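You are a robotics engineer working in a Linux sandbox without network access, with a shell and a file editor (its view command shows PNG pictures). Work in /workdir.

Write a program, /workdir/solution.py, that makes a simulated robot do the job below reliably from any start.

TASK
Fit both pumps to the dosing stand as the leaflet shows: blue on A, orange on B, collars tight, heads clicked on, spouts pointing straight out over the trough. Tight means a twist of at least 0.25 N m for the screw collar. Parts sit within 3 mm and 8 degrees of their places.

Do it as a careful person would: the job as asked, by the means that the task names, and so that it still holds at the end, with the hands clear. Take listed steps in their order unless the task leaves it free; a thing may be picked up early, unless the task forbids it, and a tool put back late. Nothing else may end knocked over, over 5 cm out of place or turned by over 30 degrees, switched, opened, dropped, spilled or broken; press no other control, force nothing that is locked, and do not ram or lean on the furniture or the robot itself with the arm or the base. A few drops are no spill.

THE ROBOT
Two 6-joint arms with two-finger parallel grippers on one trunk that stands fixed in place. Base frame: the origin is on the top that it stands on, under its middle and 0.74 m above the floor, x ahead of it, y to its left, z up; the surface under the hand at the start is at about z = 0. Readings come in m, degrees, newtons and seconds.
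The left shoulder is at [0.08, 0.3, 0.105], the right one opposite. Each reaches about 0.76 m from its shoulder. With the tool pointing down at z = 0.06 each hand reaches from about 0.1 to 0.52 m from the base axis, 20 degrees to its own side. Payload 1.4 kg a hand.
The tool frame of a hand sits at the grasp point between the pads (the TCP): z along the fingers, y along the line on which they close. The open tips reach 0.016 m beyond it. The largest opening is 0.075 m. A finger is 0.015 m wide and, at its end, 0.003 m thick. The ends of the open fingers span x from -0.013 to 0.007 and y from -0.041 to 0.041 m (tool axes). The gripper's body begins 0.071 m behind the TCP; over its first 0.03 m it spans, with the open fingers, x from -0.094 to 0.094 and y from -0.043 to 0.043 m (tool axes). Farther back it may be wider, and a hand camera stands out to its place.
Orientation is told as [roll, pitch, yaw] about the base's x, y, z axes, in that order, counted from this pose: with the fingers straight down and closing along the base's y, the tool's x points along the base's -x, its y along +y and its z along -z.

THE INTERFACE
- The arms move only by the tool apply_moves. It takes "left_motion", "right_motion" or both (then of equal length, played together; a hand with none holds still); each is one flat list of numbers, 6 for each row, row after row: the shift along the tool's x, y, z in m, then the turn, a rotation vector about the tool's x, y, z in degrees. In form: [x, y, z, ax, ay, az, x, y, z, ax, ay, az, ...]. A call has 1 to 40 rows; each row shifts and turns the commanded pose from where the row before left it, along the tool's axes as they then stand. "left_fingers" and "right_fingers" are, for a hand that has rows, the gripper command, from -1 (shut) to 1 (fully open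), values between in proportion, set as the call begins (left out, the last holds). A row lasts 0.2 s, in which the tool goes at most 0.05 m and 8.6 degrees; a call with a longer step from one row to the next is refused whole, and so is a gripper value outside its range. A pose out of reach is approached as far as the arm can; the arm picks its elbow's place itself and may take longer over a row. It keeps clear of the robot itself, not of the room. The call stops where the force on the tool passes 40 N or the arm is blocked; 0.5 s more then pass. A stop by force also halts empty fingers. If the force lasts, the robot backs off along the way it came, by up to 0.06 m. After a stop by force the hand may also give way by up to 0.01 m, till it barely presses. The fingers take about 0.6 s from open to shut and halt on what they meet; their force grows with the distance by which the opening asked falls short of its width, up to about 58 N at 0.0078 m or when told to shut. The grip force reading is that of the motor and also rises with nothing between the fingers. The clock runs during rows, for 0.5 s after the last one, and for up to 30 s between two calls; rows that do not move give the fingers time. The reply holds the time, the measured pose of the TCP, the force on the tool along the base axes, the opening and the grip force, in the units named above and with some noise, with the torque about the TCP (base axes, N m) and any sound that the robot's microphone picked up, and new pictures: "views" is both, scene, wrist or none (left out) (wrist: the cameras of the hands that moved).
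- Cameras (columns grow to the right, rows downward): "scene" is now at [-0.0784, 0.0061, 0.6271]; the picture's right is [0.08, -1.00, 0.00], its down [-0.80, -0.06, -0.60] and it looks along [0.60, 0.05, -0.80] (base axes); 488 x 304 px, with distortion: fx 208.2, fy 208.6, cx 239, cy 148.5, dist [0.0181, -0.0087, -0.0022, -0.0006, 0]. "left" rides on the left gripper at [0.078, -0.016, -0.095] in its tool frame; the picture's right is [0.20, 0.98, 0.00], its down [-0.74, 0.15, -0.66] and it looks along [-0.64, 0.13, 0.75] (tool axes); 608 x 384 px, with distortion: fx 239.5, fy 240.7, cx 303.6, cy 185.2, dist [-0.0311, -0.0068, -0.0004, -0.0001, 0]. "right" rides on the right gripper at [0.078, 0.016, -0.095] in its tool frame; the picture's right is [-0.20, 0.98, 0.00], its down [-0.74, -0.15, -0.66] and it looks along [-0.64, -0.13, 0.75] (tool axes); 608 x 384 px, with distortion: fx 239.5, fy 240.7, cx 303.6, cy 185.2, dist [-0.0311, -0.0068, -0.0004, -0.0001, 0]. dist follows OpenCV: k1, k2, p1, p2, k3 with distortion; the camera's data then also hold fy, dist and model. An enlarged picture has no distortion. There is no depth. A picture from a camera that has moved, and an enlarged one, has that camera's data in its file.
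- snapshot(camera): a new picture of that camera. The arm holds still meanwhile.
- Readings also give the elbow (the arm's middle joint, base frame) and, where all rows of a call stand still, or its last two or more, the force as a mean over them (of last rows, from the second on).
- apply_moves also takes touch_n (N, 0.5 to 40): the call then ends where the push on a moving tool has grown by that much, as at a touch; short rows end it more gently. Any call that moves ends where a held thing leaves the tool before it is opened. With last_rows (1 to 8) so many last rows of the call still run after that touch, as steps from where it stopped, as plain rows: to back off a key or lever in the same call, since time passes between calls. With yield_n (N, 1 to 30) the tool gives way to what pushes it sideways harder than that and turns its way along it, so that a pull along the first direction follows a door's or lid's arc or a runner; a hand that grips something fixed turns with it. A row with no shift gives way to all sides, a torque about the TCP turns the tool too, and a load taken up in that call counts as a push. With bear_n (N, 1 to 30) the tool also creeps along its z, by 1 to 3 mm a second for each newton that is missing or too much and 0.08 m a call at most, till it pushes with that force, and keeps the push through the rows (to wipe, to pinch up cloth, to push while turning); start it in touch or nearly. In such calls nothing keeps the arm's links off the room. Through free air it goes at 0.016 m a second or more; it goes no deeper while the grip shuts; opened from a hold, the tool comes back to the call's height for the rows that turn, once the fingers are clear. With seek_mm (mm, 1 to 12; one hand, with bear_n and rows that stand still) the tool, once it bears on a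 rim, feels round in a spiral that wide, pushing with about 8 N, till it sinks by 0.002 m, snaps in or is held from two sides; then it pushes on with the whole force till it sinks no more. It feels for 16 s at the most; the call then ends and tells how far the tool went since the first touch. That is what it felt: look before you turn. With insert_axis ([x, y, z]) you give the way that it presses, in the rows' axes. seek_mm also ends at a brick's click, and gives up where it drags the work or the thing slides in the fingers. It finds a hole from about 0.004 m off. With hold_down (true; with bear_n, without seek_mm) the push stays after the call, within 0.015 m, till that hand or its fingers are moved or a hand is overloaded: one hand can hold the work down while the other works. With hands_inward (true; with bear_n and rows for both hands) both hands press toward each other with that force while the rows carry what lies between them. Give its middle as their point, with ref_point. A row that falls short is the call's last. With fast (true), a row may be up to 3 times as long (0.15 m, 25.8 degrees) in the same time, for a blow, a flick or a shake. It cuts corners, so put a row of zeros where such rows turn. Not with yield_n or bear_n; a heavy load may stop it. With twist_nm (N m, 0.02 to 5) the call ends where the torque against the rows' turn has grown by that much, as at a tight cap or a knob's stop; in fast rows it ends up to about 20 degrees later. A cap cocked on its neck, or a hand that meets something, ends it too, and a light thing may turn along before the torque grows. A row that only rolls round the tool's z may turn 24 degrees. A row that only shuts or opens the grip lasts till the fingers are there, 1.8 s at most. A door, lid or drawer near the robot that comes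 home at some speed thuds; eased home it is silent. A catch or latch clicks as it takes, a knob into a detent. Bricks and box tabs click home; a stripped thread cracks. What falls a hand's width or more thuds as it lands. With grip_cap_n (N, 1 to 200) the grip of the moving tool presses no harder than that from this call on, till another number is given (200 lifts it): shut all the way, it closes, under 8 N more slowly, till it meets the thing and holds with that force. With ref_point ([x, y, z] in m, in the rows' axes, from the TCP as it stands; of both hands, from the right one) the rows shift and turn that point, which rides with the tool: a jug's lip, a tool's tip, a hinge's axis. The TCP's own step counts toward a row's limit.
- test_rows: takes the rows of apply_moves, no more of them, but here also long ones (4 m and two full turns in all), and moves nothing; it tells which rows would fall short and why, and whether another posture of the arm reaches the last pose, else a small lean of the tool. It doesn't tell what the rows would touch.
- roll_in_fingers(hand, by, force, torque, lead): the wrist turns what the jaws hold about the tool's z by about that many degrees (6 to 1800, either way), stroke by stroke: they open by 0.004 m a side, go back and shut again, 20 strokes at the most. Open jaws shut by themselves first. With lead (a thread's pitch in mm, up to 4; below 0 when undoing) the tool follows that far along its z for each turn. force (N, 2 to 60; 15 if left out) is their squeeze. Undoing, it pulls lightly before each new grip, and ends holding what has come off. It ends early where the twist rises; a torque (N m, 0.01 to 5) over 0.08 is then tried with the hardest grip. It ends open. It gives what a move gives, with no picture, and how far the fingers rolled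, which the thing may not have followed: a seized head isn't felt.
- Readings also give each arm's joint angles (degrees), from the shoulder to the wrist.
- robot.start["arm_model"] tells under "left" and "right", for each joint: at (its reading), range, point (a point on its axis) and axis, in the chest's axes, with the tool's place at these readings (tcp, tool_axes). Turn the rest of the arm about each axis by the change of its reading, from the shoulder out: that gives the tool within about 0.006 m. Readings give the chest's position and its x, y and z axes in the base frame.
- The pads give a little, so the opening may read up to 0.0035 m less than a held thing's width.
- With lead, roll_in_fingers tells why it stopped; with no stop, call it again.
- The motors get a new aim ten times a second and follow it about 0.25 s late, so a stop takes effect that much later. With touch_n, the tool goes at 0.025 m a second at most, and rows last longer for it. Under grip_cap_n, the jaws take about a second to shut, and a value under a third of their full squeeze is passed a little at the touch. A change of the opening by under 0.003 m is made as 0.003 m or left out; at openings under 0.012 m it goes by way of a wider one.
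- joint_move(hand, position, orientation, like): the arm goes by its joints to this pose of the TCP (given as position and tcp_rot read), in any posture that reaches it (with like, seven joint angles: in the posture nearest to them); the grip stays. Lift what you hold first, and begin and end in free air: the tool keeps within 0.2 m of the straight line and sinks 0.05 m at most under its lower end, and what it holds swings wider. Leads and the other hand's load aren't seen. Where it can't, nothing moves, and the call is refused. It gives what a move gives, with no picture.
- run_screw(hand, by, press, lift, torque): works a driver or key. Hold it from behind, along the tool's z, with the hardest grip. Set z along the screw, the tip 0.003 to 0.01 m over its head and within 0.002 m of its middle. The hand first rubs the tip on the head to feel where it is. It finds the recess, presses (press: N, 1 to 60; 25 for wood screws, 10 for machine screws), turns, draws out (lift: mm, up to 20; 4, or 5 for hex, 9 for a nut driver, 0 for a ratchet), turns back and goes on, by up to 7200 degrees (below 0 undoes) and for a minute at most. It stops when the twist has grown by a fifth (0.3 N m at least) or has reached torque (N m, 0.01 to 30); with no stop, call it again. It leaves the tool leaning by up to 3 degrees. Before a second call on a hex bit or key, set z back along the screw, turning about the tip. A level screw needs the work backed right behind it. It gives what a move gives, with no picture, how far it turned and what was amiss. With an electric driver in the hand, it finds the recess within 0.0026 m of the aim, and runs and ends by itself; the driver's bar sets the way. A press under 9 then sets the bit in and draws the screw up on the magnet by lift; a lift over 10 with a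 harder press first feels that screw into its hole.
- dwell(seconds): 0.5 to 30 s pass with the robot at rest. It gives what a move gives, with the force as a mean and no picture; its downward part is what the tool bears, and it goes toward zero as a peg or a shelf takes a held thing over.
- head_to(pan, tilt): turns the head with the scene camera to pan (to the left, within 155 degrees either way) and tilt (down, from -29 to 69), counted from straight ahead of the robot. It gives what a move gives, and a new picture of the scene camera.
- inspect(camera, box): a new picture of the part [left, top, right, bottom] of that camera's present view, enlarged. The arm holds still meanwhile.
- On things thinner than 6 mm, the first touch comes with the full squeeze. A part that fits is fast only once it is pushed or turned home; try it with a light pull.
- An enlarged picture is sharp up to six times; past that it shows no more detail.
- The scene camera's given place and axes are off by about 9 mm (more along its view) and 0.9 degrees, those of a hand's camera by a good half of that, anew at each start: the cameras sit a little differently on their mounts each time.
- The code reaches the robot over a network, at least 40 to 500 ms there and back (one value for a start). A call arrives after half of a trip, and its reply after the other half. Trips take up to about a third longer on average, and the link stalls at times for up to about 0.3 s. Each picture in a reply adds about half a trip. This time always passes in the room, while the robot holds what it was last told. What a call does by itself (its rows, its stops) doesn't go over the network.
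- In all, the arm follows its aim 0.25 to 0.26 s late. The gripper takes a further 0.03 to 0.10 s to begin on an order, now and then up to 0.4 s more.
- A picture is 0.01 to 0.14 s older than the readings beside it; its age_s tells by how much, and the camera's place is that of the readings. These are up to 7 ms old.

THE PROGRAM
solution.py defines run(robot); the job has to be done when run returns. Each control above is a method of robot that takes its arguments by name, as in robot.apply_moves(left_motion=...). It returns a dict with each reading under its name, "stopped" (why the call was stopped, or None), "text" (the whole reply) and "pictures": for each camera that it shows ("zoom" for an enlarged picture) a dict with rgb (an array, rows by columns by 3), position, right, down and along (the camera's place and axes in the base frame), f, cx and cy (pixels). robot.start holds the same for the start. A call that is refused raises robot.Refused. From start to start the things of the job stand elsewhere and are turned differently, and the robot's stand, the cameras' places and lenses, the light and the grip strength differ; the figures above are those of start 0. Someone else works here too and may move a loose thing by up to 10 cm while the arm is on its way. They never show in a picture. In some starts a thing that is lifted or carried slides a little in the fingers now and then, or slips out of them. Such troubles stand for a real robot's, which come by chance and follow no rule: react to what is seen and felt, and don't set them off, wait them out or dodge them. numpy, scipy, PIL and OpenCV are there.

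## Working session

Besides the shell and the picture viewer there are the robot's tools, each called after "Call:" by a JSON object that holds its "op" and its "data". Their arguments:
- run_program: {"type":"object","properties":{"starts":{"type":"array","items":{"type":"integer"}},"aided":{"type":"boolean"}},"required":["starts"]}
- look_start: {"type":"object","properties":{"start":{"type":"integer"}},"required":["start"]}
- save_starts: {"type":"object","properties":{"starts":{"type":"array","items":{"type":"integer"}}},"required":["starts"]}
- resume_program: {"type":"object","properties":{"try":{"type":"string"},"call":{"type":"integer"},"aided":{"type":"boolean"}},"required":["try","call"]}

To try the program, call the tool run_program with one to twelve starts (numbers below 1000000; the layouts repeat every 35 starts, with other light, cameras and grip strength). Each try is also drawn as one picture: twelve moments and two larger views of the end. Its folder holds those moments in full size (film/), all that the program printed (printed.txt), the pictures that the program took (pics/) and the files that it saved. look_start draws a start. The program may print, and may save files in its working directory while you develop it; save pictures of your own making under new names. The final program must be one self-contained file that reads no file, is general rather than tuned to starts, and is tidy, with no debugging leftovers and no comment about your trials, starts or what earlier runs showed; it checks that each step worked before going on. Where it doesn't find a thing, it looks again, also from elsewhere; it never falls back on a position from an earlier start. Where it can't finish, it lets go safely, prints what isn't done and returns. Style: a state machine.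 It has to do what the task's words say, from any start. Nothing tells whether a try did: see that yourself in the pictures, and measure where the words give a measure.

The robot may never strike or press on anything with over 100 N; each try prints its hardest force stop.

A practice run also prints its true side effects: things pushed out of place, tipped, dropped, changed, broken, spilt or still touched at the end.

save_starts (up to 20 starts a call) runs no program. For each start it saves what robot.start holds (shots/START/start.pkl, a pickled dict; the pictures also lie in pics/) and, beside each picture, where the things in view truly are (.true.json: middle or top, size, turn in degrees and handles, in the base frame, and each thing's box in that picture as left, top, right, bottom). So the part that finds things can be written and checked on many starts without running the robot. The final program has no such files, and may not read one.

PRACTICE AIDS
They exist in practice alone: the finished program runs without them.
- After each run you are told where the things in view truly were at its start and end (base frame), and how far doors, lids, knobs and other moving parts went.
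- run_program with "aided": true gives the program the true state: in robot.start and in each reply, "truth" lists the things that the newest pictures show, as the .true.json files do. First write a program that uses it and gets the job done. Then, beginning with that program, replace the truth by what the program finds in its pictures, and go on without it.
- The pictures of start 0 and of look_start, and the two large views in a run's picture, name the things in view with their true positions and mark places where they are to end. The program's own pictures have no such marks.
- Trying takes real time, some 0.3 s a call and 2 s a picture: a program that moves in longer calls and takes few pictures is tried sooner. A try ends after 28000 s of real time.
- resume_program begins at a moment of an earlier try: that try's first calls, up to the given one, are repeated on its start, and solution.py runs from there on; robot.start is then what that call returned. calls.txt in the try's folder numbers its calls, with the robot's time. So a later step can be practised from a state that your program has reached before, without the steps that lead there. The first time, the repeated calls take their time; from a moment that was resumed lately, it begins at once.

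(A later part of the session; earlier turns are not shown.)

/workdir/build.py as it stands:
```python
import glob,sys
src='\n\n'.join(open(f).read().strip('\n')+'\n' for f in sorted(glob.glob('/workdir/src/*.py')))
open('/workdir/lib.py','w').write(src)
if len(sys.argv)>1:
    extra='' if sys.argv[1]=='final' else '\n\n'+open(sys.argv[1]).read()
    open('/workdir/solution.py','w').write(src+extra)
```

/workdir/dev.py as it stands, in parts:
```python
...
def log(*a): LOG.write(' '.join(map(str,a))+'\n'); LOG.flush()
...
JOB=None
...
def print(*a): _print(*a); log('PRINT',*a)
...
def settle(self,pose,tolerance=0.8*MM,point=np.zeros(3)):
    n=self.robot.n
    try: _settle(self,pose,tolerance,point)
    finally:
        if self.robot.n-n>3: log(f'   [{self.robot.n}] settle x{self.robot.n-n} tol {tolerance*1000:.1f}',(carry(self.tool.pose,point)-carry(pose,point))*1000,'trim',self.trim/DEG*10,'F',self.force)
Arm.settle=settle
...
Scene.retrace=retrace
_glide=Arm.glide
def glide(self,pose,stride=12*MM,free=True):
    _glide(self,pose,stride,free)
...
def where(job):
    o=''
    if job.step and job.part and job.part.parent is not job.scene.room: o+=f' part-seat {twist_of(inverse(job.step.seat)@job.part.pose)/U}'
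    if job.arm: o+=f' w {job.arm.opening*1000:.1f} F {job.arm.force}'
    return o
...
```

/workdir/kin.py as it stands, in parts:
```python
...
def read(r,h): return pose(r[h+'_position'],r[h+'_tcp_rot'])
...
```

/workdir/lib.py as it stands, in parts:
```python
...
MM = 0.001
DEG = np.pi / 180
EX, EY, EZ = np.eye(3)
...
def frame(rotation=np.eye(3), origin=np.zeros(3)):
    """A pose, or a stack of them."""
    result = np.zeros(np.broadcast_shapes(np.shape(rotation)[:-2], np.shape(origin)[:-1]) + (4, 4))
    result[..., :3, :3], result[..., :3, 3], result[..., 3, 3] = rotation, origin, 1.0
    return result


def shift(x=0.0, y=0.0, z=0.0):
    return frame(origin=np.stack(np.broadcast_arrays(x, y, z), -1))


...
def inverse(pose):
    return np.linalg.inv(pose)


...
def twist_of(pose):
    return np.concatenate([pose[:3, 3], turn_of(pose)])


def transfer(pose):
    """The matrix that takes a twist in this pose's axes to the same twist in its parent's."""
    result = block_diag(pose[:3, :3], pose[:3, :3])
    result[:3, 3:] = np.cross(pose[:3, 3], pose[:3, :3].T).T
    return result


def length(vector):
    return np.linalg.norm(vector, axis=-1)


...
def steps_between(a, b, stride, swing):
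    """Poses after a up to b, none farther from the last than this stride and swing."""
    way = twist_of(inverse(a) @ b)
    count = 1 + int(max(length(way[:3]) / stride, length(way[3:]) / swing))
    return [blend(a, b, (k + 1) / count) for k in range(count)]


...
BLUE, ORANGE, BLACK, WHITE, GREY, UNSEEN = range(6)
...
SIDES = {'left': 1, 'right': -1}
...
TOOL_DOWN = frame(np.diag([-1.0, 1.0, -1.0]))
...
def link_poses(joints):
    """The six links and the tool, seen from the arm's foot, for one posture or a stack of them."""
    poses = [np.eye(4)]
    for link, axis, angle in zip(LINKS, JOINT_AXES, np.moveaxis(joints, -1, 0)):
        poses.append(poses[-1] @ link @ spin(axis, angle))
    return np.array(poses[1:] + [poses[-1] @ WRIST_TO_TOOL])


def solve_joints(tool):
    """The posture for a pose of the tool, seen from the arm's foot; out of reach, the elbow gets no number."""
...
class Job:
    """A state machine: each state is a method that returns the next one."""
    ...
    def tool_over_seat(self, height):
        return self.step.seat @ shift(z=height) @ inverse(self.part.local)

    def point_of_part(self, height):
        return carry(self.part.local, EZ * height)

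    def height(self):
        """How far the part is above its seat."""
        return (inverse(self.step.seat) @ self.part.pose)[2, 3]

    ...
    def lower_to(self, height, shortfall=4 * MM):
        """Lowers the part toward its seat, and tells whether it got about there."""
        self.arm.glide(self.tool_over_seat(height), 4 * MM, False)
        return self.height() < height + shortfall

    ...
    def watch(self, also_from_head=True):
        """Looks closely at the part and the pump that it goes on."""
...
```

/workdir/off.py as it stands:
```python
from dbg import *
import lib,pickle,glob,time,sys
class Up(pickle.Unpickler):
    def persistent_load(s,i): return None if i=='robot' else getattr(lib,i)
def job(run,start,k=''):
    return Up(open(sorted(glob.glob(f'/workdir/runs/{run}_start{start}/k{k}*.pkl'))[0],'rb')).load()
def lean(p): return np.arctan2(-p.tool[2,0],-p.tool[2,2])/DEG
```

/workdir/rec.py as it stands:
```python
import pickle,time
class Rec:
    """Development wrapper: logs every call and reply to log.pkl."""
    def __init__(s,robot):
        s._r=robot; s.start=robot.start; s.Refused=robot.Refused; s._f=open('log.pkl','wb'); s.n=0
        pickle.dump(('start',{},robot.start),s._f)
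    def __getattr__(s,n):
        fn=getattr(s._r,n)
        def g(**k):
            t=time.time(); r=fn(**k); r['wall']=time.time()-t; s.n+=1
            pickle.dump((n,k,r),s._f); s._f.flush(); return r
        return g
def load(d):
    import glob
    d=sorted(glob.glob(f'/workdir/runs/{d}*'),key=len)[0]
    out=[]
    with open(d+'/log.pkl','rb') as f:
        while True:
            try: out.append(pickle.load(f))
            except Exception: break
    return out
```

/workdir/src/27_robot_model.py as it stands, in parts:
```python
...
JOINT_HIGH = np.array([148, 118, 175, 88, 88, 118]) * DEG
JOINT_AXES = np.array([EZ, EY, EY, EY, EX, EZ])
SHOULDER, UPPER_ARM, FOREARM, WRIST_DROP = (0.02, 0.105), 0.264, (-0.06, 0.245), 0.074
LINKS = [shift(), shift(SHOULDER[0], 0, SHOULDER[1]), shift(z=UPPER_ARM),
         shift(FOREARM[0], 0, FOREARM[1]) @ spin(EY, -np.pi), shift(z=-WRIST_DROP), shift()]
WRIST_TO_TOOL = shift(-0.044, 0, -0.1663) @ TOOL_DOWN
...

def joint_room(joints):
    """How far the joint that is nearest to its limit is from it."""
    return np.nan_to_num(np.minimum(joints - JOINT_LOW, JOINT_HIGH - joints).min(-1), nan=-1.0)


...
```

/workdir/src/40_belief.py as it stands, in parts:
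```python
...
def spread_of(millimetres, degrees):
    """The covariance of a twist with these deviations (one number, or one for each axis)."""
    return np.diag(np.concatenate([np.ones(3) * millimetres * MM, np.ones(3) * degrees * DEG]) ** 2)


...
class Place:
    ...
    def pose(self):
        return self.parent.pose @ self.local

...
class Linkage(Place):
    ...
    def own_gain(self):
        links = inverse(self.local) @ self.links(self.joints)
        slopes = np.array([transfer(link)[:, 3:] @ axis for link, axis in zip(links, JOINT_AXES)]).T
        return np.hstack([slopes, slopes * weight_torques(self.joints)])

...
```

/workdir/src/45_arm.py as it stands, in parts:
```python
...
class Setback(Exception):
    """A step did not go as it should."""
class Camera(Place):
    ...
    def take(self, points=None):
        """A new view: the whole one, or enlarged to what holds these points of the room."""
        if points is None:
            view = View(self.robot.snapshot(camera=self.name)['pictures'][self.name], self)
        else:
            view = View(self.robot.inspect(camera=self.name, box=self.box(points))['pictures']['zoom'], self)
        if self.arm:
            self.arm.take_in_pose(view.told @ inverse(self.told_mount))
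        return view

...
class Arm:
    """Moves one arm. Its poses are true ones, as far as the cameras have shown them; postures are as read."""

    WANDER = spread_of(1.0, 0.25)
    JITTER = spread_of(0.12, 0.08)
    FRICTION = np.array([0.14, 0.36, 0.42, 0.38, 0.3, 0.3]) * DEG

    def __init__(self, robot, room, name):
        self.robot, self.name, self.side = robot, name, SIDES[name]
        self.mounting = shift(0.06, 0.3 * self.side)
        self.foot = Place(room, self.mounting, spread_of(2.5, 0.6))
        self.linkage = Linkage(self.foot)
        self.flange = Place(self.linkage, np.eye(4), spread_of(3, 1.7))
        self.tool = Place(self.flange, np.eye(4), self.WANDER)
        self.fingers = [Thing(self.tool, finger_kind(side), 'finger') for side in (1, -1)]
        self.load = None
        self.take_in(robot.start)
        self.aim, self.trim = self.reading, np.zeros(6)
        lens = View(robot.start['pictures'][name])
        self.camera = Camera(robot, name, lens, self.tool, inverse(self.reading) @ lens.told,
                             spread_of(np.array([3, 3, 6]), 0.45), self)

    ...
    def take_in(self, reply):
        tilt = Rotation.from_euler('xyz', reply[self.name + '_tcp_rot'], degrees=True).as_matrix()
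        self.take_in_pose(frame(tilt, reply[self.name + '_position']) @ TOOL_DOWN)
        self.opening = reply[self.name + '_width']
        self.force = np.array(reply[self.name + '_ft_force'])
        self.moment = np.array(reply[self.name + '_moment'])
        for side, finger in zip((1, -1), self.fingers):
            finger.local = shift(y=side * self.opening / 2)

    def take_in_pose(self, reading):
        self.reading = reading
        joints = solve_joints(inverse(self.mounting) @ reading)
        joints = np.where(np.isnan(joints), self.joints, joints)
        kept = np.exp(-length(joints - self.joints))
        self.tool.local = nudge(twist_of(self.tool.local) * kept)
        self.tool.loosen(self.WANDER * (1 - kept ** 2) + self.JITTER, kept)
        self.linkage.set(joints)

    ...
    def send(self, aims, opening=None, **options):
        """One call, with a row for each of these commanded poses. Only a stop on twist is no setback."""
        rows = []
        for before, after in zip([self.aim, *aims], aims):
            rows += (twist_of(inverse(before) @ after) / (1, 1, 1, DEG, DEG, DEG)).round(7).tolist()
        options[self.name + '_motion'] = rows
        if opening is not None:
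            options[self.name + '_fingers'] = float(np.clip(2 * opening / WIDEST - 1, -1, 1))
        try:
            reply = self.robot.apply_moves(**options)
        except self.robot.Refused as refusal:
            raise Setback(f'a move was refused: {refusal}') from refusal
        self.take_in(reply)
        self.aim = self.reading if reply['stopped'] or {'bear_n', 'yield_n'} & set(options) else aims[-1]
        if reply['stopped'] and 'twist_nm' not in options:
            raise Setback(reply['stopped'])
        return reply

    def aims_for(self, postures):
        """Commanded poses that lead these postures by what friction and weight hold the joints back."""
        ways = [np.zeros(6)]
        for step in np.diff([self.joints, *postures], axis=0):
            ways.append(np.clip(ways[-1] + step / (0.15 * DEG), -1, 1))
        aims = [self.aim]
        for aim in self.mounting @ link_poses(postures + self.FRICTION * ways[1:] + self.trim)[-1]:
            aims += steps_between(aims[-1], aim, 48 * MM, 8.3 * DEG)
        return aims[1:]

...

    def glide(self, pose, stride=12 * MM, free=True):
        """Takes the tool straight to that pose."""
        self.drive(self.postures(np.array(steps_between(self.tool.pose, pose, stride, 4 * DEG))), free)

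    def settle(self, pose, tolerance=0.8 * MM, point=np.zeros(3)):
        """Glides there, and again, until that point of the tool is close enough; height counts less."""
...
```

```bash
cd /workdir; for s in 1 9; do grep -v "see .* ok [0-9]*$" runs/018_start$s/log.txt | cut -c1-190 | tail -n +4; done
```

```text
[27] t=72 cpu=27 APPROACH the barrel of the orange pump w 75.0 F [-1.1 -2.4 -2.3]
   plan right cost 0.4 at [ 0.  0. 28.] lean 64
   [30] see right f240 ok 9 orange barrel[-1.1 -5.1 -0.9 -0.   0.3]
[32] t=82 cpu=28 GRASP the barrel of the orange pump w 25.0 F [2.  5.4 1.4]
   [38] see right f289 ok 1 orange barrel[ 1.  -0.3 -0.3 -0.2 -1.5]
[38] t=88 cpu=28 CARRY the barrel of the orange pump part-seat [279.9  17.  -46.4  36.5 -78.2  33.5] w 14.0 F [-0.3 -2.4 -3.1]
[41] t=96 cpu=29 FIT_BARREL the barrel of the orange pump part-seat [ -0.4  -1.1 104.7   0.2   0.    1.1] w 14.0 F [-0.1 -1.5  0.6]
   [44] see scene f903 ok 6 orange barrel[-0.  -0.8 -0.6  0.1 -0. ]
   [45] felt miss [ 0.2 -0.6  1.8]  part-seat [ 0.6  0.3 59.8  0.   0.1 -0.2] w 14.0 F [-0.1  0.4  1.8]
   [48] felt miss [-0.1 -0.2 -0.9]  part-seat [ 0.3 -0.2 24.1 -0.1 -0.3 -0. ] w 14.0 F [ 1.  -0.8  1.3]
   [49] felt miss [0.3 0.1 0.5]  part-seat [ 0.   0.3  1.5 -0.1 -0.2  0.1] w 14.0 F [0.2 0.4 2.6]
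[49] t=106 cpu=30 RELEASE the barrel of the orange pump part-seat [ 0.   0.3  1.5 -0.1 -0.2  0.1] w 14.0 F [0.2 0.4 2.6]
   [53] see right f449 ok 5 orange barrel[ 0.5  0.   1.1 -0.2 -0.1]
[54] t=109 cpu=30 CHOOSE the barrel of the orange pump part-seat [-0.5 -0.8  0.7 -0.3 -0.3  0. ] w 25.2 F [ 0.4  0.7 -2.8]
[54] t=109 cpu=31 APPROACH the head of the orange pump w 25.2 F [ 0.4  0.7 -2.8]
   plan right cost 0.4 at [ 0.  0. 20.] lean 32
   [57] see right f240 ok 7 orange barrel[ 0.8  0.8 -1.6  0.1 -0.3]
[59] t=121 cpu=31 GRASP the head of the orange pump w 46.0 F [ 1.3 -1.8  2.5]
   [65] see right f587 ok 1 orange head[ 0.4 -0.6  0.  -0.4 -1.2]
[65] t=127 cpu=31 CARRY the head of the orange pump part-seat [ 381.   -43.9 -113.2   -0.2    9.8  -11.1] w 34.4 F [ 0.2  2.8 -1.5]
   [67] see right f584 ok 1 orange head[-1.2 -1.  -1.  -2.   2. ]
   [68] see right f240 ok 7 orange barrel[ 0.  -0.4 -0.9  0.2  0.3]
[68] t=134 cpu=32 FIT_HEAD the head of the orange pump part-seat [-1.  -1.5 19.3 -2.8  1.8  1.2] w 34.4 F [-1.7 -4.1 -2.9]
   [71] see right f352 ok 7 orange head[-0.4 -0.5  0.  -1.   0.5]
   [80] settle x8 tol 0.5 [-1.2  0.8  1.7] trim [ 0.8  0.5 -1.   2.2  0.  -0.1] F [0.  0.4 1.3]
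over  part-seat [-0.8 -1.2 13.2  0.   0.3  0.1] w 34.4 F [0.  0.4 1.3]
[80] t=144 cpu=32 PRESS the head of the orange pump part-seat [-0.8 -1.2 13.2  0.   0.3  0.1] w 34.4 F [0.  0.4 1.3]
down 2  part-seat [ 0.6 -1.9 10.2 -0.3 -0.1  0.1] w 34.4 F [0.5 1.8 1.4] lag [ 1.2 -1.   2.2] dq [-1.2 -2.9  0.1 -0.9 -2.2 -0.1]
down 4  part-seat [-0.8 -1.1  9.5  0.   0.2  0. ] w 34.4 F [2.4 2.7 4.7] lag [1.9 0.3 3.5] dq [-0.6 -2.6 -1.8 -3.2 -3.8 -0.9]
   [83] see right f353 ok 6 orange head[-0.4 -0.4  0.  -0.7  0.6]
down 6  part-seat [-0.8 -1.6  9.1  0.2  0.7  0.2] w 34.4 F [0.8 1.1 3.4] lag [1.4 0.2 5.2] dq [-0.4 -4.6 -2.3 -2.9 -2.7  0. ]
down 8  part-seat [-1.4 -1.2  9.2  0.5  1.   0.1] w 34.4 F [1.8 2.8 4.6] lag [1.7 0.7 7.3] dq [ 0.1 -5.9 -3.9 -3.8 -4.3 -0.7]
down 10  part-seat [-2.4  0.3  9.2  0.9  1.4 -0. ] w 34.4 F [1.9 3.3 6.7] lag [2.7 1.8 9.3] dq [-0.1 -6.4 -5.7 -6.5 -4.7 -0.6]
down 12  part-seat [-3.1  1.   9.4  1.1  1.8  0. ] w 34.4 F [1.2 3.2 7.2] lag [ 3.3  2.3 11.5] dq [-0.6 -7.7 -7.5 -7.6 -4.1  0.3]
   [89] see right f353 ok 6 orange head[-0.4 -0.4 -0.  -0.6  0.7]
down 14  part-seat [-2.1  1.   8.8  1.7  2.6  0.5] w 34.4 F [0.8 2.3 6.1] lag [ 3.5  1.9 13.4] dq [ -0.6 -11.2  -5.8  -9.7  -5.4   0. ]
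down 16  part-seat [-2.4  1.2  8.8  1.8  2.7  0.5] w 34.4 F [2.1 3.3 7.3] lag [ 3.6  2.1 15.4] dq [ -0.4 -11.5  -9.1  -8.   -5.9   0.1]
   [92] see right f353 ok 6 orange head[-0.3 -0.5  0.  -0.8  0.5]
down 18  part-seat [-1.5  1.1  5.9  2.   2.7  0. ] w 34.4 F [0.9 1.3 6.1] lag [ 3.7  1.6 14.5] dq [ -0.2 -11.8  -7.2  -8.3  -7.8  -0.3]
down 20  part-seat [-1.5  1.3  5.7  2.1  3.   0.1] w 34.4 F [0.3 2.1 6.9] lag [ 3.8  1.5 16.3] dq [ -0.5 -14.1  -7.   -9.3  -7.2   0.5]
   [95] see right f353 ok 6 orange head[-0.3 -0.4 -0.  -0.7  0.6]
down 22  part-seat [-1.6  1.9  5.8  2.1  3.2  0.3] w 34.4 F [1.1 2.7 7.6] lag [ 4.   1.8 18.1] dq [ -0.3 -13.3 -11.8  -6.2  -8.1  -0.4]
down 24  part-seat [-1.7  1.9  5.6  2.2  3.3  0.3] w 34.4 F [1.2 1.4 7.3] lag [ 4.   1.8 20. ] dq [ -0.2 -13.5 -15.6  -3.2  -8.3  -0.3]
down 26  part-seat [-1.4  2.3  5.5  2.5  3.6  0.2] w 34.4 F [0.6 1.1 9.2] lag [ 4.1  1.7 21.8] dq [ -0.  -16.7 -13.9  -5.6  -9.1   0.1]
down 28  part-seat [-1.4  2.5  5.2  2.6  3.9  0.2] w 34.4 F [-0.5 -0.1  8.4] lag [ 4.2  1.5 23.5] dq [ -0.3 -19.4 -13.2  -6.8  -9.1  -0.1]
   [101] see right f353 ok 6 orange head[-0.3 -0.4  0.  -0.8  0.5]
down 30  part-seat [-1.4  2.2  5.1  2.7  4.3  0.3] w 34.4 F [1.2 0.6 9.3] lag [ 4.2  1.5 25.5] dq [ -0.4 -21.7 -13.5  -7.3  -8.6   0.5]
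down 32  part-seat [-1.5  2.1  5.   2.9  4.4  0.3] w 34.4 F [-0.4  0.4  8.8] lag [ 4.1  1.5 27.4] dq [ -0.1 -23.  -15.4  -6.1  -9.1   0.5]
down 34  part-seat [-1.7  2.3  5.1  3.1  4.6  0.3] w 34.4 F [-0.1  0.  10.1] lag [ 4.   1.8 29.1] dq [  0.  -24.1 -17.   -5.5  -8.6   0.7]
down 36  part-seat [-1.7  2.5  5.   3.3  4.8  0.2] w 34.4 F [ 0.1 -0.7 10.2] lag [ 4.1  1.7 31. ] dq [  0.3 -26.3 -17.3  -5.9  -9.9   0.2]
   [107] see right f353 ok 6 orange head[-0.2 -0.4 -0.  -0.8  0.4]
down 38  part-seat [-1.7  2.5  4.8  3.4  5.2  0.4] w 34.4 F [-0.5 -0.8 11. ] lag [ 4.1  1.8 32.8] dq [  0.2 -28.6 -17.2  -6.8  -9.4   0.7]
down 40  part-seat [-1.7  2.9  4.4  3.6  5.4  0.4] w 34.4 F [-0.9 -0.7 11.1] lag [ 4.4  1.6 34.4] dq [ -0.1 -31.1 -16.4  -8.1  -9.8   1.3]
   [110] see right f353 ok 6 orange head[-0.2 -0.5  0.  -0.9  0.2]
down 42  part-seat [-1.5  2.9  3.9  3.6  5.1  0.1] w 34.4 F [-0.6 -0.7 12. ] lag [ 4.6  1.7 35.6] dq [  0.2 -30.3 -20.2  -5.  -10.9   1.1]
down 44  part-seat [-1.7  2.9  3.7  3.9  5.7  0.2] w 34.4 F [-0.5 -3.4 11.2] lag [ 4.4  1.7 37.5] dq [  0.4 -35.9 -14.8 -10.9 -10.7   1.1]
   [113] see right f353 ok 6 orange head[-0.1 -0.5  0.  -1.   0.1]
end  part-seat [-1.9  2.1  4.7  3.5  5.4  0.2] w 34.4 F [-0.5 -3.4 11.2]
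end 115 169.6 wall 275
   plan right cost 0.5 at [ 0.  0. 28.] lean 72
   [30] see right f240 ok 5 orange barrel[-4.3  8.  -4.5  0.4 -0.6]
[32] t=83 cpu=24 GRASP the barrel of the orange pump w 25.0 F [ 2.7 -0.6  2.5]
   [38] see right f299 ok 1 orange barrel[-0.  -0.6 -0.4 -0.9 -0.1]
[38] t=89 cpu=25 CARRY the barrel of the orange pump part-seat [ 271.6 -129.5  -49.1 -117.1   -4.3 -129.8] w 14.0 F [ 1.9  0.1 -2.5]
[41] t=97 cpu=25 FIT_BARREL the barrel of the orange pump part-seat [ -0.7  -0.8 103.5  -0.4  -0.3   1.4] w 13.9 F [3.7 0.9 1.5]
   [48] felt miss [-0.8 -0.   0.7]  part-seat [-0.2 -0.7 58.7 -0.1 -0.2  0. ] w 13.9 F [ 0.4 -0.4  1.9]
   [52] felt miss [ 1.3 -0.4  0.9]  part-seat [ 1.1  0.8 25.9 -0.3 -0.1 -0. ] w 13.9 F [0.3 0.2 1.9]
   [53] felt miss [0.5 0.4 1. ]  part-seat [-0.1  0.6  2.  -0.  -0.1 -0. ] w 13.9 F [0.8 0.  1.4]
[53] t=112 cpu=26 RELEASE the barrel of the orange pump part-seat [-0.1  0.6  2.  -0.  -0.1 -0. ] w 13.9 F [0.8 0.  1.4]
[58] t=116 cpu=26 CHOOSE the barrel of the orange pump part-seat [-0.2 -0.5 -0.5  0.1 -0.1 -0. ] w 24.8 F [-2.3 -0.4 -4. ]
[58] t=116 cpu=27 APPROACH the head of the orange pump w 24.8 F [-2.3 -0.4 -4. ]
   plan right cost 0.6 at [ 0.  0. 20.] lean 32
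   [61] see right f240 ok 7 orange barrel[ 2.6  0.7 -2.8  0.2 -0.5] orange head[ 2.7 -1.5  0.3  0.4 -0.7]
[65] t=131 cpu=27 GRASP the head of the orange pump w 45.9 F [-1.6  1.4 -2.3]
   [71] settle x4 tol 1.0 [-0.9  0.2  0.3] trim [ 0.7 -1.7  0.4 -2.   1.1  0.2] F [ 1.8 -1.3 -0.9]
   [74] see right f632 ok 1 orange head[ 0.6 -0.4 -0.7  0.5 -1.3]
[74] t=140 cpu=27 CARRY the head of the orange pump part-seat [ 346.2 -203.6 -111.7    6.1    9.5  -10.9] w 34.2 F [-1.1  1.3 -2.3]
   [77] see right f240 ok 8 orange barrel[-1.4  0.3 -0.5  0.1  0.2]
[77] t=148 cpu=28 FIT_HEAD the head of the orange pump part-seat [ 1.1 -1.9 23.2 -0.4 -0.2 -0.2] w 34.2 F [-0.4  0.   1. ]
   [81] settle x4 tol 2.0 [-1.6 -0.2  0.9] trim [ 2.1 -3.7  2.  -4.6  0.4  0.1] F [-0.4 -0.8 -0.3]
over  part-seat [-0.2 -0.1 11.4 -0.   0.1  0.1] w 34.2 F [-0.1  0.4 -1.4]
[86] t=156 cpu=28 PRESS the head of the orange pump part-seat [-0.2 -0.1 11.4 -0.   0.1  0.1] w 34.2 F [-0.1  0.4 -1.4]
down 2  part-seat [ 0.4  1.5 11.6  0.4 -0.2 -0. ] w 34.2 F [ 1.7 -0.5  1. ] lag [ 0.2 -1.6 -1.5] dq [-3.2  4.7 -4.7  7.7  3.3  0.9]
down 4  part-seat [-0.1  2.3 10.4  0.5 -0.1 -0. ] w 34.2 F [3.8 0.4 1.3] lag [ 0.7 -0.8 -0.7] dq [-3.   6.5 -8.6  8.8  3.7  0.4]
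down 6  part-seat [ 0.2  2.3  8.8  0.1 -0.4 -0.6] w 34.2 F [3.4 1.2 2.5] lag [ 0.6 -1.  -0. ] dq [ -3.2   8.  -12.6  12.8   4.2   1.1]
down 8  part-seat [ 0.3  2.6  8.4  0.5 -0.3 -0.7] w 34.2 F [3.9 0.9 3.5] lag [ 0.8 -1.   1.5] dq [ -3.1   5.1 -11.1  10.2   3.4   0.6]
down 10  part-seat [ 0.4  2.6  7.3  0.7 -0.4 -0.9] w 34.2 F [3.5 2.2 4.2] lag [ 1.3 -0.6  3.1] dq [ -3.3   5.5 -14.6  11.4   4.1   1.1]
down 12  part-seat [-0.1  3.4  7.1  1.1 -0.3 -1. ] w 34.2 F [2.8 2.1 4.1] lag [1.7 0.1 4.8] dq [ -2.6   4.  -15.5   9.5   3.    0. ]
down 14  part-seat [-0.3  3.5  6.7  1.9 -0.1 -0.8] w 34.2 F [2.9 0.9 5.2] lag [1.8 0.5 6.6] dq [ -2.3   0.9 -14.1   6.5   3.    0. ]
down 16  part-seat [-0.2  3.7  6.5  2.2 -0.1 -0.8] w 34.2 F [2.4 1.8 5.6] lag [1.9 0.5 8.4] dq [ -2.2  -0.6 -15.5   6.8   2.7   0. ]
down 18  part-seat [-0.3  3.5  6.   2.5  0.1 -0.7] w 34.2 F [2.9 0.7 6.4] lag [ 1.9  0.6 10.3] dq [ -2.3  -1.6 -17.9   8.1   3.3   0.3]
down 20  part-seat [-0.4  3.7  5.7  2.5  0.1 -0.7] w 34.2 F [3.1 1.5 6.2] lag [ 2.   0.8 12. ] dq [ -2.2  -0.3 -23.5  12.4   3.2   0.2]
down 22  part-seat [-0.2  3.7  5.4  3.1  0.2 -0.5] w 34.2 F [3.2 0.8 6.1] lag [ 2.2  0.8 13.7] dq [ -2.2  -3.  -22.7  10.6   3.    0.7]
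down 24  part-seat [-0.5  3.9  5.3  3.5  0.4 -0.5] w 34.2 F [1.8 0.7 6.8] lag [ 2.1  1.  15.6] dq [ -2.2  -6.5 -21.    8.1   3.7   0.2]
down 26  part-seat [-0.4  3.8  5.2  3.9  0.3 -0.9] w 34.2 F [3.1 1.2 7.5] lag [ 2.3  1.  17.3] dq [ -2.2  -9.5 -19.8   5.8   2.9  -0.3]
down 28  part-seat [-0.7  3.9  5.1  4.1  0.3 -0.8] w 34.2 F [1.7 0.2 9. ] lag [ 2.2  1.2 19.2] dq [ -1.8 -11.  -21.5   6.6   3.    0.3]
down 30  part-seat [-0.7  3.9  4.9  4.3  0.4 -1. ] w 34.2 F [1.8 1.  9.4] lag [ 2.3  1.3 21.1] dq [ -2.  -10.8 -25.7   9.8   3.6   0.2]
down 32  part-seat [-0.8  4.   4.8  4.5  0.4 -1. ] w 34.2 F [2.1 0.7 8.8] lag [ 2.3  1.4 22.9] dq [ -1.8 -12.6 -26.7   9.9   3.1  -0.1]
down 34  part-seat [-0.6  3.8  4.7  4.8  0.4 -1. ] w 34.2 F [ 1.   0.4 10.2] lag [ 2.3  1.5 24.7] dq [ -1.5 -14.5 -27.6  10.    2.7  -0.3]
down 36  part-seat [-0.7  4.   4.6  5.   0.5 -0.9] w 34.2 F [ 0.  -0.8  9.6] lag [ 2.3  1.6 26.6] dq [ -1.7 -15.7 -29.6  11.2   3.4  -0.1]
down 38  part-seat [-0.7  3.6  4.8  4.9  0.3 -0.9] w 34.2 F [ 0.9 -0.6  9.9] lag [ 2.2  1.8 28.4] dq [ -1.2 -17.7 -30.3  11.2   2.8  -0.5]
down 40  part-seat [-0.8  3.8  4.5  5.1  0.4 -0.9] w 34.2 F [ 0.8 -0.7 10.7] lag [ 2.3  1.9 30.1] dq [ -1.4 -18.9 -31.8  12.    3.6  -0.2]
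down 42  part-seat [-0.9  3.7  4.4  5.   0.3 -0.9] w 34.2 F [ 0.6 -0.7 11.8] lag [ 2.4  2.1 31.9] dq [ -1.2 -20.6 -33.   12.1   3.2  -0.5]
down 44  part-seat [-1.   4.   4.2  5.1  0.3 -1. ] w 34.2 F [ 0.2 -1.  11.4] lag [ 2.6  2.3 33.7] dq [ -1.  -20.9 -36.2  14.2   2.6  -1.2]
   [121] see scene f1314 ok 5 orange head[-0.2  0.9  0.3 -0.  -0.2]
end  part-seat [-1.6  3.8  5.5  4.8 -0.2 -1.4] w 34.2 F [ 0.2 -1.  11.4]
end 121 186.5 wall 287
```

```bash
cd /workdir
cat > x1.py <<'E'
import rec,numpy as np
from lib import *
np.set_printoptions(precision=3,suppress=True,linewidth=200)
L=rec.load('008_start0')
print(len(L), type(L[0]), [type(x) for x in L[5]] if isinstance(L[5],(tuple,list)) else L[5].keys())
R=[e[-1] if isinstance(e,(tuple,list)) else e for e in L]
R=[r.get('reply',r) for r in R]
for side in ('left','right'):
    D=[];T=[]
    for r in R:
        if side+'_tcp_rot' not in r: continue
        P=frame(Rotation.from_euler('xyz',r[side+'_tcp_rot'],degrees=True).as_matrix(),r[side+'_position'])@TOOL_DOWN
        M=shift(0.06,0.3*SIDES[side]); q=solve_joints(inverse(M)@P)/DEG
        D.append(np.r_[q,r[side+'_joint angles']])
    D=np.array(D); print(D[10:13]); print(R[11][side+'_position'],R[11][side+'_tcp_rot'],R[11][side+'_elbow'])
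E
python3 x1.py
```

```text
27 <class 'tuple'> [<class 'str'>, <class 'dict'>, <class 'dict'>]
[]Traceback (most recent call last):
  File "/workdir/x1.py", line 15, in <module>
    D=np.array(D); print(D[10:13]); print(R[11][side+'_position'],R[11][side+'_tcp_rot'],R[11][side+'_elbow'])
                                          ~~~~~^^^^^^^^^^^^^^^^^^
KeyError: 'left_position'
```

```bash
cd /workdir; cat rec.py; python3 -c "
import rec
L=rec.load('008_start0'); print(L[5][0],L[5][2].keys())
L=rec.load('006_start0'); print(len(L),L[5][0],L[5][2].keys()); print(L[5][2].get('text'))
"
```

```text
import pickle,time
class Rec:
    """Development wrapper: logs every call and reply to log.pkl."""
    def __init__(s,robot):
        s._r=robot; s.start=robot.start; s.Refused=robot.Refused; s._f=open('log.pkl','wb'); s.n=0
        pickle.dump(('start',{},robot.start),s._f)
    def __getattr__(s,n):
        fn=getattr(s._r,n)
        def g(**k):
            t=time.time(); r=fn(**k); r['wall']=time.time()-t; s.n+=1
            pickle.dump((n,k,r),s._f); s._f.flush(); return r
        return g
def load(d):
    import glob
    d=sorted(glob.glob(f'/workdir/runs/{d}*'),key=len)[0]
    out=[]
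    with open(d+'/log.pkl','rb') as f:
        while True:
            try: out.append(pickle.load(f))
            except Exception: break
    return out
inspect dict_keys(['stopped', 'text', '2.49 times; it has an f, cx and cy of its own', 'truth', 'pictures', 'wall'])
67 apply_moves dict_keys(['stopped', 'text', 'time_s', 'left_position', 'left_tcp_rot', 'left_ft_force', 'left_moment', 'left_width', 'left_grasp_force', 'left_joint angles', 'left_elbow', 'right_position', 'right_tcp_rot', 'right_ft_force', 'right_moment', 'right_width', 'right_grasp_force', 'right_joint angles', 'right_elbow', "left joints allow a turn about the tool's z of", "right joints allow a turn about the tool's z of", 'chest position', 'chest axes', 'head pan, tilt', 'pictures', 'wall'])
time_s: 6.0
left_position: [0.302, 0.1501, 0.194]
left_tcp_rot: [6.8, -25.9, -24.8]
left_ft_force: [-1.4, 1.1, -1.1]
left_moment: [-0.03, 0.01, -0.01]
left_width: 0.0749
left_grasp_force: 0.0
left_joint angles: [37.0, -8.4, 0.0, 97.6, 66.7, 101.9, 11.2]
left_elbow: [0.0451, 0.3113, 0.366]
right_position: [0.2945, -0.1317, 0.1941]
right_tcp_rot: [6.7, -25.8, 21.1]
right_ft_force: [-1.2, -0.6, -0.8]
right_moment: [-0.03, -0.03, 0.02]
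right_width: 0.0749
right_grasp_force: 0.1
right_joint angles: [33.3, -9.7, 0.0, 99.1, 64.1, 88.7, 10.9]
right_elbow: [0.0391, -0.314, 0.3651]
left joints allow a turn about the tool's z of: [140.0, -110.0]
right joints allow a turn about the tool's z of: [110.0, -140.0]
chest position: [0.0001, -0.0001, 0.1049]
chest axes: [[1.0, 0.0, 0.0], [0.0, 1.0, 0.0], [0.0, 0.0, 1.0]]
head pan, tilt: [4.3, 52.9]
```

```bash
cd /workdir; cat > x1.py <<'E'
import rec,numpy as np
from lib import *
np.set_printoptions(precision=2,suppress=True,linewidth=200)
for run in ('006_start0','007_start0','007_start1'):
  L=rec.load(run)
  R=[(e[1],e[2]) for e in L if 'left_elbow' in e[2]]
  for side in ('left','right'):
    D=[];idle=[];prev=None
    for k,r in R:
        P=frame(Rotation.from_euler('xyz',r[side+'_tcp_rot'],degrees=True).as_matrix(),r[side+'_position'])@TOOL_DOWN
        M=shift(0.06,0.3*SIDES[side]); q=solve_joints(inverse(M)@P)
        D.append(((M@link_poses(q)[2])[:3,3]-r[side+'_elbow'])*1000)
        v=np.r_[np.array(r[side+'_position'])*1000,r[side+'_tcp_rot'],np.array(r[side+'_elbow'])*1000]
        if prev is not None and not np.any(k.get(side+'_motion',[0])) and np.abs(v-prev).max()<1.5: idle.append(v-prev)
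        prev=v
    D=np.array(D); print(run,side,len(D),np.nanmean(D,0),np.nanstd(D,0),len(idle),np.std(idle,0)/1.41 if idle else '')
print({k:(v if k!='joints' else [(j['at'],j['range']) for j in v]) for k,v in L[0][2]['arm_model']['left'].items()})
E
python3 x1.py
```

```text
006_start0 left 67 [ 0.07 -0.   -0.01] [0.38 0.28 0.35] 17 [0.2  0.1  0.13 0.03 0.04 0.03 0.39 0.28 0.15]
006_start0 right 67 [-0.06  0.05 -0.03] [0.38 0.34 0.26] 17 [0.07 0.07 0.08 0.02 0.02 0.03 0.02 0.28 0.02]
007_start0 left 73 [-0.01 -0.01 -0.11] [0.32 0.31 0.29] 1 [0. 0. 0. 0. 0. 0. 0. 0. 0.]
007_start0 right 73 [ 0.    0.04 -0.01] [0.35 0.36 0.29] 1 [0. 0. 0. 0. 0. 0. 0. 0. 0.]
007_start1 left 73 [ 0.   -0.01 -0.05] [0.29 0.33 0.34] 1 [0. 0. 0. 0. 0. 0. 0. 0. 0.]
007_start1 right 73 [ 0.03 -0.01  0.  ] [0.34 0.34 0.27] 1 [0. 0. 0. 0. 0. 0. 0. 0. 0.]
{'at': [0.44, 25.34, 0.0, 75.84, 80.34, 89.58, 0.56], 'range': [[-148.0, 173.0], [-88.0, 118.0], [0.0, 0.0], [2.0, 175.0], [-88.0, 88.0], [2.0, 178.0], [-118.0, 118.0]], 'point': [[0.06, 0.3, -0.0409], [0.08, 0.2998, 0.0], [0.08, 0.2998, 0.0], [0.193, 0.299, 0.2386], [0.445, 0.297, 0.2499], [0.4825, 0.2968, 0.1749], [0.4421, 0.2968, 0.1407]], 'axis': [[0.0, 0.0, -1.0], [0.0076, 1.0, 0.0], [0.0, 0.0, 0.0], [0.0076, 1.0, 0.0], [0.0076, 1.0, 0.0], [0.9996, -0.0076, -0.0267], [0.0268, 0.0071, 0.9996]], 'slides': [False, False, False, False, False, False, False], 'tcp': [0.3946, 0.2958, 0.0109], 'tool_axes': [[-0.9996, -0.0022, 0.0268], [-0.0024, 1.0, -0.007], [-0.0268, -0.0071, -0.9996]]}
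```

```bash
cd /workdir; cat > x1.py <<'E'
import rec,numpy as np
from lib import *
np.set_printoptions(precision=3,suppress=True,linewidth=200)
for run in ('006_start0','007_start1'):
  L=rec.load(run)
  R=[(e[1],e[2]) for e in L if 'left_elbow' in e[2]]
  for side in ('left','right'):
    D=[];E=[];idle=[];prev=None
    print([np.round(a,1) for a in np.array(L[0][2]['arm_model'][side]['axis'])[[0,5,6]]],L[0][2]['arm_model'][side]['range'][0])
    for k,r in R:
        P=frame(Rotation.from_euler('xyz',r[side+'_tcp_rot'],degrees=True).as_matrix(),r[side+'_position'])@TOOL_DOWN
        M=shift(0.06,0.3*SIDES[side]); q=solve_joints(inverse(M)@P)/DEG
        a=np.array(r[side+'_joint angles'])[[0,1,3,4,5,6]]-(0,0,0,0,90,0); s=SIDES[side]
        D.append(np.r_[q,a])
    D=np.array(D); sg=np.sign((D[:,:6]*D[:,6:]).sum(0)); print(sg); d=D[:,:6]-D[:,6:]*sg; print(np.nanmean(d,0),np.nanstd(d,0))
    e=np.array([np.r_[((M@link_poses(q*sg*DEG)[-1])[:3,3]-r[side+'_position']),((M@link_poses(q*sg*DEG)[2])[:3,3]-r[side+'_elbow'])] for q,(k,r) in zip(D[:,6:],R)])*1000
    print(e.mean(0),e.std(0))
E
python3 x1.py
```

```text
[array([ 0.,  0., -1.]), array([ 1., -0., -0.]), array([0., 0., 1.])] [-148.0, 173.0]
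[-1.  1.  1.  1.  1.  1.]
[ 0.003 -0.005 -0.009  0.006 -0.003 -0.005] [0.049 0.047 0.055 0.049 0.06  0.048]
[-0.    -0.011 -0.071  0.09  -0.014 -0.001] [0.19  0.19  0.198 0.344 0.305 0.341]
[array([0., 0., 1.]), array([-1., -0.,  0.]), array([-0.,  0., -1.])] [-148.0, 173.0]
[ 1.  1.  1.  1. -1. -1.]
[-0.007 -0.003 -0.006  0.005  0.002  0.007] [0.037 0.045 0.051 0.044 0.05  0.044]
[-0.009  0.034 -0.044 -0.045  0.055 -0.029] [0.178 0.155 0.259 0.347 0.359 0.255]
[array([ 0.,  0., -1.]), array([ 1., -0., -0.]), array([0., 0., 1.])] [-148.0, 173.0]
[-1.  1.  1.  1.  1.  1.]
[-0.006  0.    -0.005  0.006  0.007 -0.002] [0.044 0.049 0.055 0.05  0.048 0.055]
[ 0.012  0.002 -0.022 -0.    -0.011 -0.048] [0.187 0.177 0.232 0.298 0.32  0.334]
[array([0., 0., 1.]), array([-1., -0.,  0.]), array([-0.,  0., -1.])] [-148.0, 173.0]
[ 1.  1.  1.  1. -1. -1.]
[-0.005 -0.004 -0.004  0.007  0.007  0.009] [0.042 0.042 0.056 0.045 0.042 0.043]
[ 0.016  0.027 -0.027  0.041  0.005  0.007] [0.193 0.169 0.251 0.3   0.326 0.272]
```

```bash
cd /workdir; python3 - <<'E'
p='src/27_robot_model.py'; s=open(p).read()
s=s.replace('''def joint_room(joints):''','''def joint_slopes(links):
    """How the tool twists, in its own axes, with each joint."""
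    return np.array([transfer(link)[:, 3:] @ axis for link, axis in zip(inverse(links[-1]) @ links, JOINT_AXES)]).T


def joint_room(joints):''')
s=s.replace('''JOINT_AXES = np.array([EZ, EY, EY, EY, EX, EZ])
''','''JOINT_AXES = np.array([EZ, EY, EY, EY, EX, EZ])
JOINT_STIFFNESS = np.array([80, 80, 80, 40, 10, 10])
JOINT_FRICTION = np.array([0.14, 0.36, 0.42, 0.38, 0.3, 0.3]) * DEG
''')
open(p,'w').write(s)
p='src/40_belief.py'; s=open(p).read()
s=s.replace('''        links = inverse(self.local) @ self.links(self.joints)
        slopes = np.array([transfer(link)[:, 3:] @ axis for link, axis in zip(links, JOINT_AXES)]).T
''','''        slopes = joint_slopes(self.links(self.joints))
''')
open(p,'w').write(s)
p='src/45_arm.py'; s=open(p).read()
s=s.replace('''    FRICTION = np.array([0.14, 0.36, 0.42, 0.38, 0.3, 0.3]) * DEG
''','')
s=s.replace("self.aim, self.trim = self.reading, np.zeros(6)","self.aim = self.reading\n        self.leads = np.array([-JOINT_FRICTION, JOINT_FRICTION])")
s=s.replace("self.arm.take_in_pose(view.told @ inverse(self.told_mount))","self.arm.take_in_pose(view.told @ inverse(self.told_mount), self.arm.joints, 0.2 * DEG)")
s=s.replace('''        self.take_in_pose(frame(tilt, reply[self.name + '_position']) @ TOOL_DOWN)
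''','''        swing, shoulder, _, elbow, pitch, bend, roll = reply[self.name + '_joint angles']
        joints = np.array([-self.side * swing, shoulder, elbow, pitch, self.side * (bend - 90), self.side * roll])
        self.take_in_pose(frame(tilt, reply[self.name + '_position']) @ TOOL_DOWN, joints * DEG, 0.04 * DEG)
''')
a=s.index("    def take_in_pose"); b=s.index("        kept = np.exp(-length(joints")
s=s[:a]+'''    def take_in_pose(self, reading, joints, doubt):
        """Takes in a reading of the tool's pose, together with joint angles that are that doubtful."""
        self.reading = reading
        links = self.mounting @ link_poses(joints)
        slopes = joint_slopes(links)
        joints = joints + slopes.T @ np.linalg.solve(slopes @ slopes.T + spread_of(0.08, 0.04) / doubt ** 2,
                                                     twist_of(inverse(links[-1]) @ reading))
'''+s[b:]
a=s.index("    def aims_for"); b=s.index("    def glide")
s=s[:a]+'''    def command(self, postures, **options):
        """Commands these postures, one a row if they are close enough. Gives the last reply."""
        aims = [self.aim]
        for aim in self.mounting @ link_poses(np.asarray(postures))[-1]:
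            aims += steps_between(aims[-1], aim, 48 * MM, 8.3 * DEG)
        for first in range(1, len(aims), 40):
            reply = self.send(aims[first:first + 40], **options)
            if reply['stopped']:
                break
        return reply

    def drive(self, postures, free=True, **options):
        """Goes through the postures, and tells whether to the end.

        Each joint is led by as much as friction holds it back, either way; moves in free air teach how much.
        """
        postures = np.asarray(postures)
        if joint_room(postures).min() < min(joint_room(self.joints), 0) - DEG:
            raise Setback('a pose is out of reach')
        ways = [np.zeros(6)]
        for step in np.diff([self.joints, *postures], axis=0):
            ways.append(np.clip(ways[-1] + step / (0.08 * DEG), -1, 1))
        ahead = (np.rint(ways[1:]) + 1) / 2
        if self.command(postures + self.leads[0] * (1 - ahead) + self.leads[1] * ahead, **options)['stopped']:
            return False
        if free:
            lag = np.clip(postures[-1] - self.joints, -0.4 * DEG, 0.4 * DEG)
            self.leads += 0.5 * lag * [ahead[-1] == 0, ahead[-1] == 1]
        return True

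    def push(self, pose, point, force):
        """Has a point of the tool, which rests on something in that pose, bear down on it without tilting."""
        posture = self.postures(pose)
        down = -force * pose[2, :3]
        torques = np.concatenate([down, np.cross(point, down)]) @ joint_slopes(link_poses(posture))
        aim = self.mounting @ link_poses(posture + self.leads.mean(0) + torques / JOINT_STIFFNESS)[-1]
        return self.send(steps_between(self.aim, aim, 6 * MM, 2 * DEG))

'''+s[b:]
open(p,'w').write(s)
p='dev.py'; s=open(p).read()
s=s.replace("'trim',self.trim/DEG*10,","")
s=s.replace("_glide=Arm.glide\n","""_drive=Arm.drive; _command=Arm.command; MOVES=open('moves.pkl','wb')
def command(self,postures,**k): self._cmd=np.array(postures); return _command(self,postures,**k)
def drive(self,postures,free=True,**k):
    q=self.joints; r=_drive(self,postures,free,**k)
    if free: pickle.dump((self.name,self.robot.n,q,np.array(postures),self._cmd,self.joints),MOVES); MOVES.flush()
    return r
Arm.drive=drive; Arm.command=command
_glide=Arm.glide
""")
open(p,'w').write(s)
E
cat > p1.py <<'E'
JOB.steps=[s for s in JOB.steps if s.name in('barrel','head') and s.paint==ORANGE]; JOB.step=JOB.steps[0]
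def fit_head(self):
    arm,point=self.arm,self.point_of_part(0)
    arm.settle(self.tool_over_seat(14*MM),2*MM,point); self.watch()
    arm.settle(self.tool_over_seat(11.5*MM),0.5*MM,point); log('over',where(self))
    self.lower_to(1*MM)
    return self.press
def press(self):
    arm=self.arm
    for F in range(0,37,4):
        r=arm.push(self.tool_over_seat(self.height()),self.point_of_part(0),F)
        dq=arm.joints-solve_joints(inverse(arm.mounting)@arm.aim); R=arm.reading[:3,:3]
        tau=np.r_[R.T@arm.force,R.T@arm.moment]@joint_slopes(link_poses(arm.joints))
        log('push',F,where(self),'dq',dq/DEG,'tau',tau*10)
        self.watch(False)
        if 'click' in r['text'] or r['stopped']: break
    self.watch(); log('end',where(self))
    arm.push(self.tool_over_seat(self.height()),self.point_of_part(0),0)
    return self.release
Job.fit_head=fit_head; Job.press=press
E
python3 build.py dev.py
```

```text
(no output)
```

Call:
{"op": "run_program", "data": {"starts": [1,9], "aided": true}}

```text
start 1: the program ran to its end; ended at 159 s after 100 calls; force stops 0; side effects: dp head b is still touched; picture: runs/019_start1/film.png
truly, at the start (base frame, m): dosing stand middle [0.233, 0.037, 0.057], turned 0.0 degrees; blue pump barrel middle [0.288, 0.245, 0.022], turned 100.0 degrees; blue stroke ring middle [0.271, -0.185, 0.014], turned 48.0 degrees; orange pump barrel middle [0.339, -0.217, 0.022], turned -130.0 degrees; orange stroke ring middle [0.276, 0.327, 0.022], turned -133.0 degrees; screw collar middle [0.207, 0.198, 0.018], turned -47.0 degrees; blue pump head middle [0.386, 0.321, 0.022], turned 175.0 degrees; screw collar middle [0.217, -0.149, 0.018], turned 88.0 degrees; orange pump head middle [0.247, -0.338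, 0.017], turned -10.0 degrees; first pump parts board middle [0.29, 0.275, 0.055], turned -90.0 degrees; second pump parts board middle [0.29, -0.216, 0.055], turned -91.0 degrees; pump leaflet middle [0.574, 0.032, 0.133], turned -76.0 degrees
truly, at the end (base frame, m): dosing stand middle [0.233, 0.037, 0.057], turned 0.0 degrees; blue pump barrel middle [0.288, 0.245, 0.022], turned 100.0 degrees; blue stroke ring middle [0.271, -0.185, 0.014], turned 48.0 degrees; orange pump barrel middle [0.297, 0.067, 0.096], turned 172.0 degrees; orange stroke ring middle [0.276, 0.327, 0.022], turned -133.0 degrees; screw collar middle [0.207, 0.198, 0.018], turned -47.0 degrees; blue pump head middle [0.386, 0.321, 0.022], turned 175.0 degrees; screw collar middle [0.217, -0.149, 0.018], turned 88.0 degrees; orange pump head middle [0.301, 0.046, 0.181], turned 1.0 degrees; first pump parts board middle [0.29, 0.275, 0.055], turned -90.0 degrees; pump leaflet middle [0.574, 0.032, 0.133], turned -76.0 degrees; second pump parts board middle [0.291, -0.216, 0.055], turned -91.0 degrees
Setback with the head of the orange pump: stopped in row 4 (right hand): the arm was blocked; the commanded pose is now the measured one

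start 9: the program ran to its end; ended at 196 s after 112 calls; force stops 0; side effects: none; picture: runs/019_start9/film.png
truly, at the start (base frame, m): dosing stand middle [0.319, -0.065, 0.057], turned 28.0 degrees; blue pump barrel middle [0.418, 0.125, 0.09], turned -61.0 degrees; blue stroke ring middle [0.25, -0.403, 0.013], turned -63.0 degrees; orange pump barrel middle [0.379, -0.295, 0.022], turned 33.0 degrees; orange stroke ring middle [0.317, 0.22, 0.022], turned 38.0 degrees; screw collar middle [0.29, 0.13, 0.018], turned -90.0 degrees; blue pump head middle [0.398, 0.213, 0.022], turned -23.0 degrees; screw collar middle [0.254, -0.266, 0.018], turned -89.0 degrees; orange pump head middle [0.354, -0.436, 0.016], turned 19.0 degrees; second pump parts board middle [0.347, -0.313, 0.055], turned -95.0 degrees; first pump parts board middle [0.34, 0.175, 0.055], turned -90.0 degrees; pump leaflet middle [0.619, -0.035, 0.133], turned -93.0 degrees
truly, at the end (base frame, m): dosing stand middle [0.319, -0.065, 0.057], turned 28.0 degrees; blue pump barrel middle [0.418, 0.125, 0.09], turned -61.0 degrees; blue stroke ring middle [0.25, -0.403, 0.013], turned -64.0 degrees; orange pump barrel middle [0.362, -0.008, 0.095], turned 144.0 degrees; orange stroke ring middle [0.317, 0.22, 0.022], turned 38.0 degrees; screw collar middle [0.29, 0.13, 0.018], turned -90.0 degrees; blue pump head middle [0.398, 0.213, 0.022], turned -23.0 degrees; screw collar middle [0.254, -0.266, 0.018], turned -89.0 degrees; orange pump head middle [0.375, -0.032, 0.178], turned 30.0 degrees; second pump parts board middle [0.347, -0.313, 0.055], turned -95.0 degrees
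Both pumps are fitted.
```

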